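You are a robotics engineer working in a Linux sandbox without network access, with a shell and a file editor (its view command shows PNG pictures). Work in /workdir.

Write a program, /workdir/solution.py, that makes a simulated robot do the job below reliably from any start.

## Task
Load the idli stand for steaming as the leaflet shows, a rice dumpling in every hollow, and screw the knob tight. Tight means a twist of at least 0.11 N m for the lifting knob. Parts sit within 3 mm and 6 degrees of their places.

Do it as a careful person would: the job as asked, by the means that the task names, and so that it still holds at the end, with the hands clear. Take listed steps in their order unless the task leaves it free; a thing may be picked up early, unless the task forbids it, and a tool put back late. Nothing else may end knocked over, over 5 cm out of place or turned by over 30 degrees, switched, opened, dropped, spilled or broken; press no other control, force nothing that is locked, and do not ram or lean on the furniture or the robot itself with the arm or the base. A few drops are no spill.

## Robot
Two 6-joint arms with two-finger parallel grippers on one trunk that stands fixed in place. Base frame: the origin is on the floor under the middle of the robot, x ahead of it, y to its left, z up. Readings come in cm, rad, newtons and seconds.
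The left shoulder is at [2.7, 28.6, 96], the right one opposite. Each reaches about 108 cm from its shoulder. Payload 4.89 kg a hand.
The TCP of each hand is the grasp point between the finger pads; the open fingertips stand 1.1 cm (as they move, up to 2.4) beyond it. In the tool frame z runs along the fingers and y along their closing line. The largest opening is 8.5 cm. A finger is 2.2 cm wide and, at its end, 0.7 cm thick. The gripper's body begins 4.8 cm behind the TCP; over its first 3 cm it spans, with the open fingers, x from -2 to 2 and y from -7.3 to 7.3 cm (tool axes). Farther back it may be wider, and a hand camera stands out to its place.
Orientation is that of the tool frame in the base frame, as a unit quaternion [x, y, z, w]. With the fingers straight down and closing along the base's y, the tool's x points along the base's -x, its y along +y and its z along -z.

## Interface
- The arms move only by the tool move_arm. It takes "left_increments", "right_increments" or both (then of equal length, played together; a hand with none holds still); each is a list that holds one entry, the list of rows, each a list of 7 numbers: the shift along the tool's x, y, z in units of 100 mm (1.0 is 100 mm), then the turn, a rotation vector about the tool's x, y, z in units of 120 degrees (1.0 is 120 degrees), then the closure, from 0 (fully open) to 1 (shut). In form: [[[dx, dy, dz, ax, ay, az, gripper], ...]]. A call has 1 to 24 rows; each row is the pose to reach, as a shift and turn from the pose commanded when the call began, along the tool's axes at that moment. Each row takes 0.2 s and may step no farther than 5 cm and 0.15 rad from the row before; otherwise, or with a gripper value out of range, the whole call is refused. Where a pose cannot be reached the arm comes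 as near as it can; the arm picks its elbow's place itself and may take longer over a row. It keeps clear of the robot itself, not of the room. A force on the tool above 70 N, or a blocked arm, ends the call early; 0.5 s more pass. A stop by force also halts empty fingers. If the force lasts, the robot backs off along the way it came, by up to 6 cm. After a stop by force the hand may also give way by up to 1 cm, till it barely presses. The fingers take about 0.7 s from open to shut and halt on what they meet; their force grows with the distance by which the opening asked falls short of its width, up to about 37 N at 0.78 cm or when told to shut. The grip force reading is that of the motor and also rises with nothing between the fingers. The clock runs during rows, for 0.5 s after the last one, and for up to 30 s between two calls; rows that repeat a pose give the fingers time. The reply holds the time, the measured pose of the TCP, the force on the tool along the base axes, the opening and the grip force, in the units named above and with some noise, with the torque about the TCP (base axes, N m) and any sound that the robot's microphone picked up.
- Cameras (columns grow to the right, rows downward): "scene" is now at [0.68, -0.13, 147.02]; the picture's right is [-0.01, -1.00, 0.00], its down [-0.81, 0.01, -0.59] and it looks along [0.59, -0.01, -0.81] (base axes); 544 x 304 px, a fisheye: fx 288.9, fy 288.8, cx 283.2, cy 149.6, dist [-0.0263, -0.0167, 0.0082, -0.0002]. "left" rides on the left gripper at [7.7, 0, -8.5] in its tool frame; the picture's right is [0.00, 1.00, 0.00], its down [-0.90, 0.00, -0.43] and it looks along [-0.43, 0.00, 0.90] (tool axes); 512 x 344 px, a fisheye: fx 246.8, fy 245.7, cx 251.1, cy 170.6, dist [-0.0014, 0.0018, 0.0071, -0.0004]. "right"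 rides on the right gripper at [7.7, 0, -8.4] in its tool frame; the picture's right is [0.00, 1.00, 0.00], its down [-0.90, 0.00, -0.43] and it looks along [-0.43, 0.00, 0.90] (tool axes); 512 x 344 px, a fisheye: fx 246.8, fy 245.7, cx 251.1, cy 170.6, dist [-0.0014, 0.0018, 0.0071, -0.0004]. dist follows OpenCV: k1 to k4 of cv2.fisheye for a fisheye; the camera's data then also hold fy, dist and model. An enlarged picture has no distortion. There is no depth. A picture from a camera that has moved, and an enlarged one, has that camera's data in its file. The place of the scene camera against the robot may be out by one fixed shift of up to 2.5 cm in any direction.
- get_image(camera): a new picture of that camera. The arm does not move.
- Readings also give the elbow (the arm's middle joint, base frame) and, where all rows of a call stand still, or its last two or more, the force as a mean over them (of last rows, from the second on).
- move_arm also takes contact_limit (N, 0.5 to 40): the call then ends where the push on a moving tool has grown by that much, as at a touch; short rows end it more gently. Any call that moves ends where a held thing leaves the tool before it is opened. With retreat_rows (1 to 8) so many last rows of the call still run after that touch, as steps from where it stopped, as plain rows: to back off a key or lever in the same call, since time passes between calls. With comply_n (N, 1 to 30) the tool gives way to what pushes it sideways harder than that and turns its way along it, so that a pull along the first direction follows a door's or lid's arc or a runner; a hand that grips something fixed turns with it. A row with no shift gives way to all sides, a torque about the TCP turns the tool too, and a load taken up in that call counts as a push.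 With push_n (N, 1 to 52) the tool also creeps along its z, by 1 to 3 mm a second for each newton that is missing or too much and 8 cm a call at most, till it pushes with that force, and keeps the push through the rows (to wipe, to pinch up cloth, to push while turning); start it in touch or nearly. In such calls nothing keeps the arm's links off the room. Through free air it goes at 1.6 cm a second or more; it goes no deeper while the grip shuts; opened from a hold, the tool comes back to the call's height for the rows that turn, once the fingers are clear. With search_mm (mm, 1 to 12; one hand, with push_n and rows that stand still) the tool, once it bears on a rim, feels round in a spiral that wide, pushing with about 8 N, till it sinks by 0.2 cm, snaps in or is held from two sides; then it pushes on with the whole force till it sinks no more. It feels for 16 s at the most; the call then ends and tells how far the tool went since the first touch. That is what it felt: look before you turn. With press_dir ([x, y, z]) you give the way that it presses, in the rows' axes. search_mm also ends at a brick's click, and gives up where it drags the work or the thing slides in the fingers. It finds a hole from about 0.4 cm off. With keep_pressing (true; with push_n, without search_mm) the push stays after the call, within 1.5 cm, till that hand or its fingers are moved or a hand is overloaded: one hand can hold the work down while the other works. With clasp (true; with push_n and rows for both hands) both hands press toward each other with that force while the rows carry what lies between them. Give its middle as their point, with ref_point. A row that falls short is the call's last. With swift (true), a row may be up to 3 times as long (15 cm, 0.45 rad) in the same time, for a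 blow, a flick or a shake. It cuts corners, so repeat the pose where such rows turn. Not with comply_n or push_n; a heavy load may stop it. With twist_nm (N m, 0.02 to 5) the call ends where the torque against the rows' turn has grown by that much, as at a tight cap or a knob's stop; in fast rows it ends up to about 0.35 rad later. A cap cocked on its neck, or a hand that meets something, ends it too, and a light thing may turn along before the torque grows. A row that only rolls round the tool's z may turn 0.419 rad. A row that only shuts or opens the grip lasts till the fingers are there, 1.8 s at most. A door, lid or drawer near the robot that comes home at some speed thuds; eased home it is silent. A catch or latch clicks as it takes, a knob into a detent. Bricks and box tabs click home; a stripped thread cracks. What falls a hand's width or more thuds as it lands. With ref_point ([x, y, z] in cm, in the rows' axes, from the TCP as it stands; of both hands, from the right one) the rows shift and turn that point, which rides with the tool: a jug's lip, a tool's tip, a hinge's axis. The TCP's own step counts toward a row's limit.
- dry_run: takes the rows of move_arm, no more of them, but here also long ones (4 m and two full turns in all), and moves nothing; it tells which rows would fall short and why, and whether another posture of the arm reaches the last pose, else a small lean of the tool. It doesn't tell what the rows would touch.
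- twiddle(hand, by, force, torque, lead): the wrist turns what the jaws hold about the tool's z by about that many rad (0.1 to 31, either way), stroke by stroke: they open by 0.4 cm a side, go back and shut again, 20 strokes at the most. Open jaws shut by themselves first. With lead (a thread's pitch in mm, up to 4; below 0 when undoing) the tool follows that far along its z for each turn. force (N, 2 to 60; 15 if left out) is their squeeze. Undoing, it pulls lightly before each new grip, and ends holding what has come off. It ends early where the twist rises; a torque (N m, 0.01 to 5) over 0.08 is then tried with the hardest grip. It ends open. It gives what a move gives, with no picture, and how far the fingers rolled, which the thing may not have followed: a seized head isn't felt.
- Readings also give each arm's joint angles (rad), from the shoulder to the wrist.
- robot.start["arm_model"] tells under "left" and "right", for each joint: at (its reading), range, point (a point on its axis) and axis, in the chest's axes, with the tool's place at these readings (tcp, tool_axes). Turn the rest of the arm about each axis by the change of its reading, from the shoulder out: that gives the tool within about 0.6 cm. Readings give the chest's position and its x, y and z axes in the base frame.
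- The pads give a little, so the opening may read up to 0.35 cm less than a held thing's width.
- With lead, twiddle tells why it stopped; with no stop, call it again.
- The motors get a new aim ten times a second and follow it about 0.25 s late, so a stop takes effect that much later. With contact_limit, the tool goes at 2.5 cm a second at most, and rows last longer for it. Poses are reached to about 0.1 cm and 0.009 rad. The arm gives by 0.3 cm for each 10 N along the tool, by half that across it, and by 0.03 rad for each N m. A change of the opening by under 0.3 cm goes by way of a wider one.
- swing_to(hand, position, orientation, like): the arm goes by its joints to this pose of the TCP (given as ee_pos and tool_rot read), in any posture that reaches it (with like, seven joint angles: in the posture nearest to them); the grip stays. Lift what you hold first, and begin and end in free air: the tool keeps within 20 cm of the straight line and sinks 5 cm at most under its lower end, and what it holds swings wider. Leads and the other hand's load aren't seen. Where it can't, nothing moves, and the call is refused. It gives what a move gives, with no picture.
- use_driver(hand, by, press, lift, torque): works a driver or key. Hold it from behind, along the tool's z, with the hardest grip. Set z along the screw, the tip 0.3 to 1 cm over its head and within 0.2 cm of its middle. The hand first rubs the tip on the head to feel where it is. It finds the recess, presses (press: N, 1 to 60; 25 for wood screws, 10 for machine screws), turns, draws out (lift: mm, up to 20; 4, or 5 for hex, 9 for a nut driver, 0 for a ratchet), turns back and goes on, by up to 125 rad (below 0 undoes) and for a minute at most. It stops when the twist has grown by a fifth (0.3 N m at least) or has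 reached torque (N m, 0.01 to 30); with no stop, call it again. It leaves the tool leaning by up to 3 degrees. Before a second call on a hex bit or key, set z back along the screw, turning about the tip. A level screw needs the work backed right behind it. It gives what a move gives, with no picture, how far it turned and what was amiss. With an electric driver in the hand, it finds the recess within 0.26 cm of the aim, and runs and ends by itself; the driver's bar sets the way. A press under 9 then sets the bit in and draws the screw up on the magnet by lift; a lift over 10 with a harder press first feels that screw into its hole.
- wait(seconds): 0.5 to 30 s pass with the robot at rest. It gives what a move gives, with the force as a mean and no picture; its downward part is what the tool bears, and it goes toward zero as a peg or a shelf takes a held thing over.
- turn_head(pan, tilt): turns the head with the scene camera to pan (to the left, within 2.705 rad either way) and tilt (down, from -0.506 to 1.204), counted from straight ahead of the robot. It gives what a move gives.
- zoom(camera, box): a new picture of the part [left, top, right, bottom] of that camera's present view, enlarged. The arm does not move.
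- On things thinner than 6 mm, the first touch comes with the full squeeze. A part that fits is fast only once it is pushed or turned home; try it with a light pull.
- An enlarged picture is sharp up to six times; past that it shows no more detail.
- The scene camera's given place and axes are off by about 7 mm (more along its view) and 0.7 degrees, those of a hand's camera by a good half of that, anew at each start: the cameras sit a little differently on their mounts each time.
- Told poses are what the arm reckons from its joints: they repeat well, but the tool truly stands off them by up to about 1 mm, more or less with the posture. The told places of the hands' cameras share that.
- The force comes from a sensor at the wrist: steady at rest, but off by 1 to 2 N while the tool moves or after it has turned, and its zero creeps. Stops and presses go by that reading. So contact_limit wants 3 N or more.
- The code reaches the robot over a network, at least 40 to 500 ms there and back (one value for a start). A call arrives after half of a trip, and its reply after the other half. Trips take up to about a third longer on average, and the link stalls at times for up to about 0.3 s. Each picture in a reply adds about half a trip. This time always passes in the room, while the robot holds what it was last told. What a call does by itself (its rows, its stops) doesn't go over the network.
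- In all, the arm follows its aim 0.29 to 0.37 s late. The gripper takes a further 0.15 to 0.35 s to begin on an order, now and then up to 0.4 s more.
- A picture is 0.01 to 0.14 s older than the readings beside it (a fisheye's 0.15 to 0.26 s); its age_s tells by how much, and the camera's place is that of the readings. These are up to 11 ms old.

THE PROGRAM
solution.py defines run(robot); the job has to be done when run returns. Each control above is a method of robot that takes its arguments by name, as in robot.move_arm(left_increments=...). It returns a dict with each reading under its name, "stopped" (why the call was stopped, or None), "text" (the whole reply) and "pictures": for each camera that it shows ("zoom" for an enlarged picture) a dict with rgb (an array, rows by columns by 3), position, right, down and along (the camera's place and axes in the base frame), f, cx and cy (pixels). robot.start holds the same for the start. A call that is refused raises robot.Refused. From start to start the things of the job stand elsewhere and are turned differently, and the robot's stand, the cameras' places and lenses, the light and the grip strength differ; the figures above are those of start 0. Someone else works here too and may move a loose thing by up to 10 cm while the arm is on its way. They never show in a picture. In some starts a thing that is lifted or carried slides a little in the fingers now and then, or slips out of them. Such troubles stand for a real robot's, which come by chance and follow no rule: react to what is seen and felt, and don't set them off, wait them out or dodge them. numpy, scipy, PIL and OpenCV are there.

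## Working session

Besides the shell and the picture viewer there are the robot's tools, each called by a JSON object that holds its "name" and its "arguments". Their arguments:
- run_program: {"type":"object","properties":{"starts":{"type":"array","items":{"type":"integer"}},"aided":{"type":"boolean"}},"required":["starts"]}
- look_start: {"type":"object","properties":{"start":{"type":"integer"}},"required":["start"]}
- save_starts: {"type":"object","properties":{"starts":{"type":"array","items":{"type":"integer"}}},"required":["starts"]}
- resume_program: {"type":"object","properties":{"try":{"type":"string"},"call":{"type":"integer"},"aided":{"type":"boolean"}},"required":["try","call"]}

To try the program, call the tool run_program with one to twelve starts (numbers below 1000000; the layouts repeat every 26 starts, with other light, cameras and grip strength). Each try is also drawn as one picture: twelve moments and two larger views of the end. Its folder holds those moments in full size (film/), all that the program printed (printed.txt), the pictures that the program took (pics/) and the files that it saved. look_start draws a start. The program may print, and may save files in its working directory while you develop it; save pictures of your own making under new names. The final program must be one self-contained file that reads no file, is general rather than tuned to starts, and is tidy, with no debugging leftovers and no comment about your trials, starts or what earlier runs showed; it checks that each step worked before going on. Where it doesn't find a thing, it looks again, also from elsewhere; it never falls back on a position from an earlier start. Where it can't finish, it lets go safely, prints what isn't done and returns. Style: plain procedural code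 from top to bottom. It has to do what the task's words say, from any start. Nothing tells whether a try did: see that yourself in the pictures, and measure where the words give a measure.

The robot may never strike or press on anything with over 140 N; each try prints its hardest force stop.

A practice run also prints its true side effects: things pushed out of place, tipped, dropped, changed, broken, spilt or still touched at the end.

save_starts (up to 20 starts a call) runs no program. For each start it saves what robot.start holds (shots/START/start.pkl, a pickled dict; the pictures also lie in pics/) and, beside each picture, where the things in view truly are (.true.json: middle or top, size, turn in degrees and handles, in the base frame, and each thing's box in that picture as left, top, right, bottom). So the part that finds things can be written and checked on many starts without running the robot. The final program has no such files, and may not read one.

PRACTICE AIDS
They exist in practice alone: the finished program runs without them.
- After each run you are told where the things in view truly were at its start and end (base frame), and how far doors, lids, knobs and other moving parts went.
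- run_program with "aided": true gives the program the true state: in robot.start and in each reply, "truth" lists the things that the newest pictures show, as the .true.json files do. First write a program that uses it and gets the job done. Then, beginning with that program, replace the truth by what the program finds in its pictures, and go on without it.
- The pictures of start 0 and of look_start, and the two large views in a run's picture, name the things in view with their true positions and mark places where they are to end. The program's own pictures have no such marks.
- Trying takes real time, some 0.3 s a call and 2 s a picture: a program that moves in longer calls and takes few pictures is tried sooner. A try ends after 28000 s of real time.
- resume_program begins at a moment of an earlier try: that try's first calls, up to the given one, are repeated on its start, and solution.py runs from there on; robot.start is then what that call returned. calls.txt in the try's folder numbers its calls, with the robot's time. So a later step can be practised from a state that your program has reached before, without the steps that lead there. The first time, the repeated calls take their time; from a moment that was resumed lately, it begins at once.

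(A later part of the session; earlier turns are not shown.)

```bash
cd /workdir && wc -l src/*.py && cat src/a_head.py src/b_arm.py
```

```text
   87 src/a_head.py
  154 src/b_arm.py
  138 src/c_see.py
  107 src/d_find.py
  115 src/e_plan.py
  368 src/f_work.py
  969 total
"""Load the idli stand in the leaflet's order and screw its knob tight.

Lengths are in cm and angles in rad. A pose is [x, y, z, heading, lean]: the TCP, the
direction in which the fingers point, and how far they lean from straight down. The
closing line of the fingers is always level.
"""
import itertools

import cv2
import numpy as np
from scipy.spatial.transform import Rotation

DEG = np.pi / 180
THIRD = 2 * np.pi / 3

# The table and the parts; heights count from a part's own underside.
TABLE = 74.0
FOOT_R, FOOT_H, COLLAR_H, ROD_R, ROD_H, PITCH_MM = 6.04, 0.85, 1.6, 0.4, 15.1, 1.25
PLATE_R, PLATE_H, FACE_H, HUB_R, BORE_R = 7.75, 2.8, 1.32, 1.05, 0.44
HOLLOW_R, HOLLOW_OUT, NEST_H = 2.45, 4.47, 0.38
SPACER_H = 1.9
KNOB_R, KNOB_H = 1.7, 3.5
BALL_R, BALL_H = 1.76, 1.68
TRAY_SIDE, TRAY_H, TRAY_FLOOR = 20.0, 1.4, 0.4
LEAFLET_DEPTH, LEAFLET_WIDTH, LEAFLET_H = 19.3, 42.0, 26.5
TIER = PLATE_H + SPACER_H

# The round edges of the parts: x, y, radius, height of the near and of the far half, number of points.
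CIRCLES = {"foot": [(0, 0, FOOT_R, FOOT_H, FOOT_H, 48)],
           "plate": [(0, 0, PLATE_R, 1.2, 1.5, 48), (0, 0, BORE_R, PLATE_H, 2.55, 12)]
           + [(HOLLOW_OUT * np.cos(a), HOLLOW_OUT * np.sin(a), HOLLOW_R, FACE_H, FACE_H, 24)
              for a in THIRD * np.arange(3)],
           "spacer": [(0, 0, HUB_R, 1.93, 1.97, 32), (0, 0, BORE_R, 1.8, 1.7, 16)],
           "knob": [(0, 0, 1.64, 1.95, 3.25, 40)]}
CIRCLES["rim"] = CIRCLES["plate"][:1]
SLIDE = np.eye(6)[:2]
SLIDE_AND_TURN = np.diag([1, 1, 0, 0, 0, 0.2])[[0, 1, 5]]
ROCK = np.diag([0.3, 0.3, 0.1, 0.05, 0.05, 0.2])

# Views for calibrating a hand's camera: heading and lean of the hand, slant of the line of sight, camera height.
CALIBRATION_VIEWS = [(-70, 20, 35, 26), (0, 35, 48, 23), (70, 20, 35, 26), (0, 10, 33, 36)]

# The search: its area and grid, and the radius and height of the round patch that each small part makes.
AREA_X, AREA_Y, CELL = (57.0, 134.0), (-90.0, 56.0), 0.4
SURVEY_BOXES = {"left": [[190, 10, 380, 200], [50, 65, 240, 255]],
                "right": [[62, 12, 252, 202], [185, 25, 375, 215], [300, 45, 490, 235]]}
COUNT = {"plate": 3, "dumpling": 9, "spacer": 2, "knob": 1}
BLOB = {"dumpling": (1.75, 1.7), "spacer": (1.15, 1.1), "knob": (1.65, 2.3)}

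# How each part is held: a point of the tool, the height on the part's axis where it goes, and the part's width there.
GRIP = {"foot": (np.array([0, 0, 0.8]), 12.5, 0.8), "plate": (np.array([0.95, 0, 2.37]), 1.58, 2.0),
        "spacer": (np.array([0.95, 0, 2.37]), 0.3, 2.05), "knob": (np.array([0, 0, 1.2]), 2.6, 3.35),
        "dumpling": (np.array([0, 0, 1.4]), BALL_H, 3.5)}
LEANS = {"foot": [25, 30, 35, 40, 45], "plate": [36, 32, 28, 40, 24, 44], "spacer": [27, 22, 32, 38, 44, 50],
         "knob": [15, 8, 22, 30, 38, 44, 50], "dumpling": [22, 15, 28, 8, 34, 40, 46, 52]}
HEADINGS = np.arange(-100, 101, 4) * DEG
HOVER, PLAY, DROP, THREAD_H, KNOB_TORQUE = 11.0, 0.75, 0.45, 0.7, 0.19

# The arms.
SIDE = {"left": -1, "right": 1}
OTHER = {"left": "right", "right": "left"}
UPPER_ARM, FOREARM, WRIST_OFFSET, WRIST_LINK, TOOL_LENGTH = 42.5, 39.2, 13.4, 10.0, 24.2
FULL_OPENING = 8.5
CAMERA = np.array([7.7, 0, -8.5])
UPRIGHT_REACH = 87.0
REST = {"left": np.array([46.0, 30.0, 114.0, -25 * DEG, 35 * DEG]),
        "right": np.array([47.0, -38.0, 114.0, 10 * DEG, 35 * DEG])}


def wrap(angle, period=2 * np.pi):
    return (angle + period / 2) % period - period / 2


def unit(vectors):
    return vectors / np.linalg.norm(vectors, axis=-1, keepdims=True)


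def bearing(angle):
    return np.stack([np.cos(angle), np.sin(angle), np.zeros_like(angle)], -1)


def raised(pose, height):
    return pose + np.array([0, 0, height, 0, 0])


def gap(a, b):
    return np.hypot(a[0] - b[0], a[1] - b[1])
# ---------------------------------------------------------------- the arm's geometry

def axes_of(pose):
    """The tool's x, y and z as columns, for one pose or an array of poses."""
    ch, sh = np.cos(pose[..., 3]), np.sin(pose[..., 3])
    cl, sl = np.cos(pose[..., 4]), np.sin(pose[..., 4])
    return np.stack([np.stack([-ch * cl, -sh * cl, -sl], -1),
                     np.stack([-sh, ch, 0 * ch], -1),
                     np.stack([ch * sl, sh * sl, -cl], -1)], -1)


def poses_at(point, in_tool, headings, leans):
    """All poses with these headings and leans that put a point of the tool on a point of the room."""
    poses = np.array([[0, 0, 0, h, l] for l in np.atleast_1d(leans) for h in np.atleast_1d(headings)], float)
    poses[:, :3] = point - axes_of(poses) @ in_tool
    return poses


def shoulder(hand):
    return np.array([6.0, -42.0 * SIDE[hand], 96.0])


def straight_heading(hand, point):
    """The heading at which the fingers point along the arm."""
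    way = point[:2] - shoulder(hand)[:2]
    return np.arctan2(way[1], way[0]) - SIDE[hand] * np.arcsin(WRIST_OFFSET / np.hypot(*way))


def posture(hand, poses):
    """The stretch that the arm has to spare (below 0: out of reach) and its two wrist housings."""
    axes = axes_of(poses)
    along = axes[..., 2]
    wrist = poses[:, :3] - TOOL_LENGTH * along - shoulder(hand)
    span = np.maximum(np.hypot(wrist[:, 0], wrist[:, 1]), WRIST_OFFSET + 1)
    plane = np.arctan2(wrist[:, 1], wrist[:, 0]) - SIDE[hand] * np.arcsin(WRIST_OFFSET / span)
    normal = bearing(plane + np.pi / 2)
    link = unit(np.cross(along, normal))
    inner = wrist - WRIST_LINK * link
    outer = inner - SIDE[hand] * WRIST_OFFSET * normal
    spare = UPPER_ARM + FOREARM - 0.4 - np.linalg.norm(outer, axis=1)
    roll = np.arccos(np.clip(-np.sum(link * axes[..., 0], 1), -1, 1))
    awkward = (roll > 2.75) | (np.abs(np.sum(along * normal, 1)) > 0.8) | (span < 24)
    return np.where(awkward, -9.0, spare), inner + shoulder(hand), outer + shoulder(hand)


def tip_length(opening):
    """How far the fingertips stand beyond the TCP."""
    return 2.4 - 1.3 * ((opening - 1) / 7.5) ** 2


def hand_balls(opening):
    """The gripper as balls [x, y, z, radius] in the tool frame."""
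    half, tip = opening / 2, tip_length(opening)
    finger = [[x, half + 0.35, tip - 0.35, 0.38] for x in (-0.75, 0, 0.75)]
    finger += [[x, half + 0.65, tip - back, 0.72] for x in (-0.45, 0.45) for back in (1.4, 2.2, 3.1)]
    finger += [[0, half + 1.1, tip - 4.4, 1.3], [0, half + 2.2, tip - 5.3, 1.3], [0, half / 2 + 3.8, -5.8, 1.4],
               [0, 5.0, -8.3, 1.6], [0, 2.3, -8.0, 2.1], [-4.4, 0.8, -9.7, 1.25], [-4.4, 0.8, -11.2, 1.25]]
    finger += [[x, half / 2 + 1.2, -5.0, 0.9] for x in (-1.0, 1.0)]
    body = [[0, 0, -7.6, 2.0], [8.0, 0, -10.2, 2.0], [5.0, 0, -11.6, 1.0], [0, 0, -24.2, 5.0]]
    body += [[0, 0, z, 4.0] for z in (-13.0, -16.0, -20.0)]
    return np.array(finger + [[x, -y, z, r] for x, y, z, r in finger] + body)


def in_box_axes(x, y, box):
    """Distances from the two middle lines of a rectangle [x, y, turn, half depth, half width]."""
    x, y, c, s = x - box[0], y - box[1], np.cos(box[2]), np.sin(box[2])
    return np.abs(c * x + s * y), np.abs(c * y - s * x)


def outside_box(x, y, box):
    ahead, aside = in_box_axes(x, y, box)
    return np.maximum(ahead - box[3], aside - box[4])


def distances(job, points, posts):
    """From each point to the wall, the tray's rim, the leaflet or a post [x, y, radius, top, rounding]."""
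    x, y, z = np.moveaxis(points - [0, 0, TABLE], -1, 0)
    least = y - job["wall"]
    for post_x, post_y, radius, top, rounding in posts:
        out, over = np.hypot(x - post_x, y - post_y) - radius, z + TABLE - top
        outside = np.hypot(np.maximum(out, 0), np.maximum(over, 0))
        least = np.minimum(least, outside + np.minimum(np.maximum(out, over), 0) - rounding)
    if job["tray"] is not None:
        least = np.minimum(least, np.hypot(outside_box(x, y, job["tray"]) + 0.3, np.maximum(z - TRAY_H + 0.4, 0)) - 0.4)
    if job["leaflet"] is not None:
        ahead, aside = in_box_axes(x, y, job["leaflet"])
        slope = unit(np.array([LEAFLET_DEPTH / 2, LEAFLET_H]))
        off_face = ahead * slope[1] - (LEAFLET_H - z) * slope[0]
        past_ridge = np.maximum((z - LEAFLET_H) * slope[1] - ahead * slope[0], 0)
        past_side = np.maximum(aside - LEAFLET_WIDTH / 2, 0)
        least = np.minimum(least, np.sqrt(off_face ** 2 + past_ridge ** 2 + past_side ** 2) - 0.3)
    return least


def clearance(job, hand, poses, balls, posts):
    """The least gap that the hand's balls and the wrist keep, for each pose."""
    _, inner, outer = posture(hand, poses)
    points = poses[:, None, :3] + np.einsum("nij,kj->nki", axes_of(poses), balls[:, :3])
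    points = np.concatenate([points, inner[:, None], outer[:, None], (inner + outer)[:, None] / 2], 1)
    radii = np.concatenate([balls[:, 3], [6.0, 7.0, 5.0]])
    behind = np.concatenate([balls[:, 2] < -7, [True] * 3])
    least = np.minimum(distances(job, points, posts), np.where(behind, points[..., 2] - TABLE, 99))
    return np.min(least - radii - 0.3 * behind, 1)


def along_path(poses, step, turn=0.12):
    """Poses at even steps along straight legs through the given poses, without the first."""
    legs = []
    for a, b in zip(poses[:-1], poses[1:]):
        count = int(np.ceil(max(np.linalg.norm(b[:3] - a[:3]) / step, np.hypot(*(b[3:] - a[3:])) / turn, 1)))
        legs.append(a + (b - a) * np.linspace(0, 1, count + 1)[1:, None])
    return np.concatenate(legs)


# ---------------------------------------------------------------- moving

def tool_axes(job, hand):
    return Rotation.from_quat(job["now"][hand + "_tool_rot"]).as_matrix()


def pose_of(job, hand):
    axes = tool_axes(job, hand)
    heading = straight_heading(hand, np.array(job["now"][hand + "_ee_pos"]))
    heading += wrap(np.arctan2(-axes[0, 1], axes[1, 1]) - heading)
    lean = np.arctan2(axes[:, 2] @ bearing(heading), -axes[2, 2])
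    return np.array([*job["now"][hand + "_ee_pos"], heading, lean])


def send(job, hand, rows, **options):
    rows = [[float(v) for v in row] + [float(job["closure"][hand])] for row in rows]
    job["now"] = job["robot"].move_arm(**{hand + "_increments": [rows]}, **options)
    return job["now"]["stopped"]


def move(job, hand, poses, step=3.5, **options):
    """Go through the poses on straight legs and come to rest. Gives the reason if the arm was stopped."""
    path = list(along_path([pose_of(job, hand), *poses], step))
    path += [path[-1]] * 2
    place, axes = np.array(job["now"][hand + "_ee_pos"]), tool_axes(job, hand)
    for first in range(0, len(path), 24):
        part = path[first:first + 24]
        rows = [[*(axes.T @ (pose[:3] - place) / 10),
                 *(Rotation.from_matrix(axes.T @ axes_of(pose)).as_rotvec() / THIRD)] for pose in part]
        stopped = send(job, hand, rows, **options)
        if stopped:
            return stopped
        place, axes = part[-1][:3], axes_of(part[-1])
    return None


def set_fingers(job, hand, opening):
    job["closure"][hand] = np.clip(1 - opening / FULL_OPENING, 0, 1)
    send(job, hand, [[0] * 6] * 3)
    return job["now"][hand + "_grip_width"]
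```

```bash
cd /workdir && cat src/c_see.py src/d_find.py
```

```text
# ---------------------------------------------------------------- pictures and outlines

def prepared(raw, tool):
    """A picture with its told camera data and the tool's axes at that time."""
    logs = np.log(raw["rgb"].astype(np.float32) + 8)
    return {"told": (np.array(raw["position"]), np.array([raw["right"], raw["down"], raw["along"]]).T),
            "tool": tool, "rgb": raw["rgb"].astype(np.float32), "dist": raw.get("dist"),
            "focal": np.array([raw["f"], raw.get("fy", raw["f"])]), "centre": np.array([raw["cx"], raw["cy"]]),
            "colour": np.dstack([logs[..., 0] - logs[..., 1], logs[..., 1] - logs[..., 2], logs[..., 1]])}


def mounted(pic, mount):
    """The picture with the camera's shift and turn on its mount put right."""
    position, axes = pic["told"]
    pic["position"] = position + pic["tool"] @ mount[:3]
    pic["axes"] = Rotation.from_rotvec(pic["tool"] @ mount[3:]).as_matrix() @ axes
    return pic


def project(pic, points):
    local = (points - pic["position"]) @ pic["axes"]
    aside = np.hypot(local[..., 0], local[..., 1]) + 1e-9
    angle = np.minimum(np.arctan2(aside, local[..., 2]), 1.5)
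    if pic["dist"] is None:
        bent = np.tan(angle)
    else:
        bent = angle * np.polyval([*pic["dist"][::-1], 1], angle ** 2)
    return local[..., :2] * (bent / aside)[..., None] * pic["focal"] + pic["centre"]


def sample(pic, layer, points):
    """The values of a layer of the picture where the points appear; nan outside it."""
    pixels = project(pic, points).astype(np.float32).reshape(-1, 2)
    padded = np.pad(pixels, ((0, -len(pixels) % 512), (0, 0))).reshape(-1, 512, 2)
    values = cv2.remap(pic[layer], padded, None, cv2.INTER_LINEAR, borderValue=[np.nan] * 4)
    return values.reshape(padded.size // 2, -1)[:len(pixels)].reshape(points.shape[:-1] + pic[layer].shape[2:])


def round_ways(pic, centres, count):
    """Directions all round the line of sight to each centre."""
    sight = unit(centres - pic["position"])[..., None, :]
    across = unit(np.cross(sight, [0, 0, 1]))
    angles = np.linspace(0, 2 * np.pi, count, endpoint=False)[:, None]
    return np.cos(angles) * across + np.sin(angles) * np.cross(across, sight)


def outline(pic, kind, base, axes):
    """Points on the edges that a part shows, and the ways out across them, square to the line of sight."""
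    if kind == "dumpling":
        centre = base + [0, 0, BALL_H]
        ways = round_ways(pic, centre, 32)
        return centre + BALL_R * ways, ways
    eye, points, tangents = (pic["position"] - base) @ axes, [], []
    for x, y, radius, near, far, count in CIRCLES[kind]:
        out = bearing(np.linspace(0, 2 * np.pi, count, endpoint=False))
        circle = [x, y, 0] + radius * out
        circle[:, 2] = np.where(np.sum(out * (eye - circle), 1) > 0, near, far)
        points.append(circle)
        tangents.append(np.cross([0, 0, 1], out))
    points, tangents = np.concatenate(points), np.concatenate(tangents)
    return base + points @ axes.T, unit(np.cross(points - eye, tangents)) @ axes.T


def edge_offsets(pic, points, ways, reach):
    """For each point, how far along its way the strongest edge lies, and how strong it is."""
    steps = np.linspace(-reach, reach, 33)
    lines = points[:, None] + steps[:, None] * ways[:, None]
    values = np.sqrt(sample(pic, "rgb", lines))
    slope = np.nan_to_num(np.linalg.norm(values[:, 4:] - values[:, :-4], axis=2))
    peak = np.argmax(slope, 1)
    top = np.maximum(slope - 0.7 * slope.max(1, keepdims=True), 0) * (np.abs(np.arange(29) - peak[:, None]) <= 3)
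    return top @ steps[2:-2] / (top.sum(1) + 1e-9), slope.max(1)


def solve(design, offsets, weights, tolerance, stiffness=1e-3):
    """Least squares that disregards offsets far from the fit; also gives each one's agreement, 0 to 1."""
    agree = np.ones(len(offsets))
    for width in tolerance * np.array([4, 3, 2, 1.5, 1, 1, 1]):
        weighted = design * (weights * agree)[:, None]
        change = np.linalg.solve(weighted.T @ design + stiffness * np.eye(design.shape[1]), weighted.T @ offsets)
        agree = 1 / (1 + ((offsets - design @ change) / width) ** 2) ** 2
    return change, agree


def fit(pic, kind, base, axes, freedoms, reaches=(0.8, 0.45, 0.3, 0.3)):
    """Move a part till its edges lie on those of the picture, and tell what share of them does.

    Each freedom is a row [shift, turn about the base]; the longer the row, the more readily it is used.
    """
    for reach in reaches:
        points, ways = outline(pic, kind, base, axes)
        offsets, strengths = edge_offsets(pic, points, ways, reach)
        weights = np.minimum(strengths / 1.2, 1)
        design = np.hstack([ways, np.cross(points - base, ways)]) @ freedoms.T
        change, agree = solve(np.column_stack([design, np.full(len(ways), 0.2)]), offsets, weights,
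                              0.03 + reach / 5, 0.1)
        twist = change[:-1] @ freedoms
        base, axes = base + twist[:3], Rotation.from_rotvec(twist[3:]).as_matrix() @ axes
    return base, axes, np.mean(agree * (strengths > 0.35))


def fit_mount(pics, base):
    """The camera's shift and turn on its mount and the foot's place that agree best with all the pictures."""
    mount = np.zeros(6)
    for reach in (1.6, 0.9, 0.5, 0.4, 0.4):
        design, offsets, strengths = [], [], []
        for pic in pics:
            points, ways = outline(mounted(pic, mount), "foot", base, np.eye(3))
            levers = np.cross(points - pic["position"], ways) / 40
            design.append(np.column_stack([-ways @ pic["tool"], -levers @ pic["tool"], ways[:, :2], np.ones(len(ways))]))
            offset, strength = edge_offsets(pic, points, ways, reach)
            offsets.append(offset)
            strengths.append(strength)
        weights = np.minimum(np.concatenate(strengths) / 1.5, 1)
        change, agree = solve(np.vstack(design), np.concatenate(offsets), weights, 0.03 + reach / 5, 0.003)
        mount, base = mount + change[:6] / [1, 1, 1, 40, 40, 40], base + [*change[6:8], 0]
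    return mount, base, (agree * (weights > 0.25)).reshape(len(pics), -1).mean(1).min()


def turned(yaw):
    return Rotation.from_rotvec([0, 0, yaw]).as_matrix()


def yaw_of(axes):
    return np.arctan2(axes[1, 0] - axes[0, 1], axes[0, 0] + axes[1, 1])


def hollows_of(base, axes, height=FACE_H):
    return base + (HOLLOW_OUT * bearing(THIRD * np.arange(3)) + [0, 0, height]) @ axes.T


def hollows_yaw(pic, base):
    """The turn of a level plate at which its hollows are most darkly rimmed."""
    yaws = np.arange(0, THIRD, 2 * DEG)
    centres = np.array([hollows_of(base, turned(yaw)) for yaw in yaws])[:, :, None]
    out = bearing(np.linspace(0, 2 * np.pi, 24, endpoint=False))
    inner, outer = [sample(pic, "colour", centres + (HOLLOW_R + step) * out)[..., 2] for step in (-0.25, 0.25)]
    return yaws[np.argmax(np.nan_to_num(np.clip(outer - inner, -0.04, 0.12)).sum((1, 2)))]
# ---------------------------------------------------------------- finding things on the table

def ramp(values, low, high):
    return np.clip((values - low) / (high - low), 0, 1)


def table_grid(height, step=CELL):
    xs, ys = np.arange(*AREA_X, step), np.arange(*AREA_Y, step)
    return np.stack(np.meshgrid(xs, ys, [TABLE + height], indexing="ij"), -1)[:, :, 0]


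def table_colour(pics):
    """The colour of the red table top in this camera's pictures."""
    colours = np.concatenate([sample(pic, "colour", table_grid(0, 1.0)).reshape(-1, 3) for pic in pics])
    return np.median(colours[colours[:, 0] > np.nanmedian(colours[:, 0])], 0)


def toned(pic, table):
    """Add layers that tell from 0 to 1 how much each pixel looks like steel or like one of the small parts."""
    red, green, light = np.moveaxis(pic["colour"] - table, -1, 0)
    pale = -red / 0.49
    yellow = green + 0.17 * pale
    pic["steel"] = ramp(pale, 0.45, 0.85) * ramp(light, -0.3, 0.1)
    pic["dumpling"] = ramp(pale, 0.45, 0.75) * ramp(light, 0.0, 0.4) * (0.4 + 0.6 * ramp(yellow, 0.01, 0.06))
    pic["spacer"] = ramp(yellow, 0.12, 0.35) * ramp(light, -1.3, -0.8)
    pic["knob"] = ramp(pale, 0.4, 0.7) * (1 - ramp(light, 0.0, 0.3))
    pic["thing"] = np.maximum(ramp(pale, 0.35, 0.7), pic["spacer"])
    return pic


def covered(pics, layer, points):
    """The least value that the pictures show for the points: bare table in any one view clears a point."""
    return np.nan_to_num(np.fmin.reduce([sample(pic, layer, points) for pic in pics]))


def peaks(scores, points, apart, least, count):
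    """The best points, at least so far apart, each with its score."""
    found, scores = [], scores.copy()
    while len(found) < count and scores.size and scores.max() > least:
        best = np.unravel_index(np.argmax(scores), scores.shape)
        found.append((points[best].copy(), scores[best]))
        scores[np.linalg.norm(points[..., :2] - points[best][:2], axis=-1) < apart] = -1
    return found


def shape_scores(steel, outside):
    """How well steel fills a shape and ends at its border; outside gives the distance out of the shape."""
    distance = outside(*np.meshgrid(*[np.arange(-24, 24.01, CELL)] * 2, indexing="ij"))
    inner, outer = (distance < -0.2) & (distance > -2.5), (distance > 0.2) & (distance < 1.6)
    return cv2.filter2D(steel, -1, inner / inner.sum() - outer / outer.sum(), borderType=cv2.BORDER_CONSTANT)


def find_discs(pics, radius, height, count, free=None):
    grid = table_grid(height)
    scores = shape_scores(covered(pics, "steel", grid), lambda x, y: np.hypot(x, y) - radius)
    return peaks(scores if free is None else scores * free(grid), grid, 1.7 * radius, 0.55, count)


def find_box(pics, half_depth, half_width, height):
    grid = table_grid(height)
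    steel, found = covered(pics, "steel", grid), []
    for turn in np.arange(-18, 19, 3) * DEG:
        scores = shape_scores(steel, lambda x, y: outside_box(x, y, [0, 0, turn, half_depth, half_width]))
        found += [(score, [*at[:2], turn, half_depth, half_width]) for at, score in peaks(scores, grid, 1, 0.45, 1)]
    return max(found)[1] if found else None


def find_wall(pics):
    """The y of the table's right edge, which the wall stands close behind."""
    grid = table_grid(0)
    bare = np.mean(1 - covered(pics, "thing", grid)[grid[:, 0, 0] < 105], 0) > 0.5
    runs = np.convolve(bare, np.ones(8), "valid") == 8
    return grid[0, np.argmax(runs), 1]


def blob_scores(pic, kind, centres):
    """How much more a round patch of the part's size looks like the part than its surroundings do."""
    ways, radius = round_ways(pic, centres, 14), BLOB[kind][0]
    core, inner, outer = [sample(pic, kind, centres[:, None] + share * radius * ways).mean(1)
                          for share in (0.4, 0.85, 1.25)]
    if kind == "knob":
        outer = sample(pic, "thing", centres[:, None] + 1.45 * radius * ways).mean(1)
    return (core + 2 * inner) / 3 - outer


def on_support(job, points):
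    """The points set down on the table, or on the tray's floor where they are over it."""
    points = points.copy()
    points[..., 2] = TABLE
    if job["tray"] is not None:
        points[..., 2] += TRAY_FLOOR * (outside_box(points[..., 0], points[..., 1], job["tray"]) < -0.5)
    return points


def find_small(pics, kind, bases, count):
    """The likeliest of these places for so many small parts of a kind."""
    bases = bases[covered(pics, "thing", bases + [0, 0, BLOB[kind][1]]) > 0.4]
    if not (len(bases) and count):
        return []
    by_place = {}
    for pic in pics:
        scores = blob_scores(pic, kind, bases + [0, 0, BLOB[kind][1]])
        by_place.setdefault(tuple(pic["position"].round()), []).append(scores)
    scores = np.array([np.fmax.reduce(part) for part in by_place.values()])
    mean = np.nansum(scores, 0) / np.maximum(np.isfinite(scores).sum(0), 1)
    scores = np.nan_to_num(np.fmax.reduce(scores) + 2 * mean) / 3
    return [base for base, _ in peaks(scores, bases, 1.9 * BLOB[kind][0] + 0.2, 0.2, count)]
```

```bash
cd /workdir && cat src/e_plan.py
```

```text
# ---------------------------------------------------------------- planning

def seat(job, kind):
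    """Where the underside of the next plate or spacer belongs, or that of the knob when it is screwed home."""
    height = COLLAR_H + PLATE_H * job["plates"] + SPACER_H * job["spacers"]
    return job["stand"] + [0, 0, height if kind != "knob" else COLLAR_H + 2 * TIER + PLATE_H]


def top_plate(job):
    return job["stand"] + [0, 0, COLLAR_H + TIER * (job["plates"] - 1)]


def part_posts(kind, base):
    shapes = {"dumpling": [(0, BALL_H, BALL_R)], "spacer": [(HUB_R, SPACER_H, 0)], "knob": [(KNOB_R, KNOB_H, 0)],
              "plate": [(PLATE_R, 1.5, 0), (HUB_R, PLATE_H, 0)], "foot": [(FOOT_R, FOOT_H, 0), (ROD_R, ROD_H, 0)]}
    return [[base[0], base[1], radius, base[2] + top, rounding] for radius, top, rounding in shapes[kind]]


def obstacles(job, without=None):
    """Everything on the table that is round, as posts, but for one loose thing or the stand."""
    posts = [post for thing in job["things"] if thing is not without
             for post in part_posts(thing["kind"], thing["base"])]
    if without != "stand":
        posts += part_posts("foot", job["stand"])
    if job["plates"]:
        posts += part_posts("plate", top_plate(job) - [0, 0, 1.2])[:1]
        for nest in hollows_of(top_plate(job), turned(job["yaw"]), NEST_H)[sorted(job["filled"])]:
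            posts += part_posts("dumpling", nest)
    return posts


def grip_poses(kind, base, headings, leans, point=None):
    return poses_at(base + [0, 0, GRIP[kind][1]], GRIP[kind][0] if point is None else point, headings, leans)


def rate_grips(job, hand, kind, base, rise, leans, posts):
    """Grips on a part for each lean and heading, and how well the open hand can go down to them from a height."""
    headings = straight_heading(hand, base) + HEADINGS
    poses = grip_poses(kind, base, headings, leans)
    spare = np.minimum(posture(hand, poses)[0], posture(hand, raised(poses, rise))[0])
    scores = np.full(len(poses), -9.0)
    reached = np.flatnonzero(spare > 0.3)
    if len(reached):
        balls = hand_balls(GRIP[kind][2] + 2 * PLAY)
        room = np.min([clearance(job, hand, raised(poses[reached], height), balls, posts)
                       for height in (0, 2, 5, 8, rise)], 0)
        scores[reached] = np.where(room > 0.05, 1 + np.minimum(room, 0.7), room) - 0.1 / spare[reached]
    dislike = 0.02 * np.arange(len(leans)) + np.maximum(leans - 38 * DEG, 0)
    return poses.reshape(len(leans), -1, 5), scores.reshape(len(leans), -1) - 0.12 * np.abs(HEADINGS) - dislike[:, None]


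def rise_over_rod(kind, base):
    """How far over its place a part must be for it and the fingertips to clear the rod."""
    return TABLE + ROD_H + 1.3 - base[2]


def plan_transfer(job, hand, kind, thing, target, turn=None):
    """The best grip at a thing and at its target, at one lean, with its score (over 0: it can be done).

    With turn, the heading is to change by that much, give or take thirds of a circle.
    """
    leans = np.array(LEANS[kind]) * DEG
    picks, pick_scores = rate_grips(job, hand, kind, thing["base"], HOVER, leans, obstacles(job, thing))
    puts, put_scores = rate_grips(job, hand, kind, target, rise_over_rod(kind, target), leans, obstacles(job, thing))
    a, b = pick_scores[:, :, None], put_scores[:, None]
    scores = 0.8 * np.minimum(a, b) + 0.1 * (a + b)
    if turn is not None:
        left = np.abs(wrap(turn - puts[:, None, :, 3] + picks[:, :, None, 3], THIRD))
        scores = scores * np.where(scores > 0, np.where(left < 2.1 * DEG, 1, 0.4 - 0.3 * left), 1)
    lean, pick, put = np.unravel_index(np.argmax(scores), scores.shape)
    return scores[lean, pick, put], picks[lean, pick], puts[lean, put]


def load_balls(kind, lean):
    """The part in the hand as balls in the tool frame."""
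    balls = {"dumpling": [[0, 0, BALL_H, BALL_R]], "spacer": [[0, 0, 1.0, 1.3]], "knob": [[0, 0, 1.8, 1.9]]}.get(kind)
    if balls is None:
        spokes = bearing(np.arange(24) * 15 * DEG)
        edge = PLATE_R if kind == "plate" else FOOT_R
        balls = [[*(share * (edge - 0.7) * out + [0, 0, 0.8]), 0.9] for out in spokes for share in (0.5, 1)]
    balls = np.array(balls, float)
    balls[:, :3] = GRIP[kind][0] + (balls[:, :3] - [0, 0, GRIP[kind][1]]) @ axes_of(np.array([0, 0, 0, 0, lean]))
    return balls


def plan_way(job, hand, start, goal, balls, posts):
    """A clear way between two poses. By choice it is low at the lower end and level for some way at the higher one."""
    low, high = sorted([start, goal], key=lambda pose: pose[2])
    corner = high + (low - high) * min(20 / (gap(low, high) + 1e-6), 1)
    corner[2] = high[2]
    bends = np.array([corner, (corner + high) / 2][::1 if low is start else -1])
    needed = min(1.5, *clearance(job, hand, np.array([start, goal]), balls, posts)) - 0.1
    chance = np.random.default_rng(0)
    for spread in np.linspace(0, 1, 600):
        way = bends + spread * (chance.normal(size=(2, 5)) * [12, 12, 7, 0.4, 0.15] + [-8, 0, 3, 0, 0])
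        path = along_path([start, *way, goal], 1.5)
        if (way[:, 2].min() >= low[2] and way[:, 0].min() > 40 and posture(hand, path)[0].min() > 0
                and clearance(job, hand, path, balls, posts).min() > needed):
            return [*way, goal]
    return None


def stand_spot(job):
    """The nearest free spot where both arms reach the stand and one can turn the knob; its own place if that will do."""
    spots = np.vstack([job["stand"], table_grid(0, 0.5).reshape(-1, 3)])
    left, right = [np.hypot(*(spots - shoulder(hand))[:, :2].T) for hand in ("left", "right")]
    strain = np.maximum(left - 100, 0) + np.maximum(right - 92, 0)
    usable = (left < 104.5) & (right < 96) & (np.minimum(left, right) < UPRIGHT_REACH) & (spots[:, 0] > 66)
    if usable[0]:
        return spots[0]
    spots, strain = spots[usable], strain[usable]
    room, shift = distances(job, spots, obstacles(job, "stand")), np.hypot(*(spots - job["stand"])[:, :2].T)
    cost = shift + 3 * np.maximum(shift - 4.3, 0) + 1.5 * strain + 3 * np.maximum(PLATE_R + 2.2 - room, 0)
    cost[room < PLATE_R + 0.3] = np.inf
    return spots[np.argmin(cost)] if np.isfinite(cost.min()) else None
```

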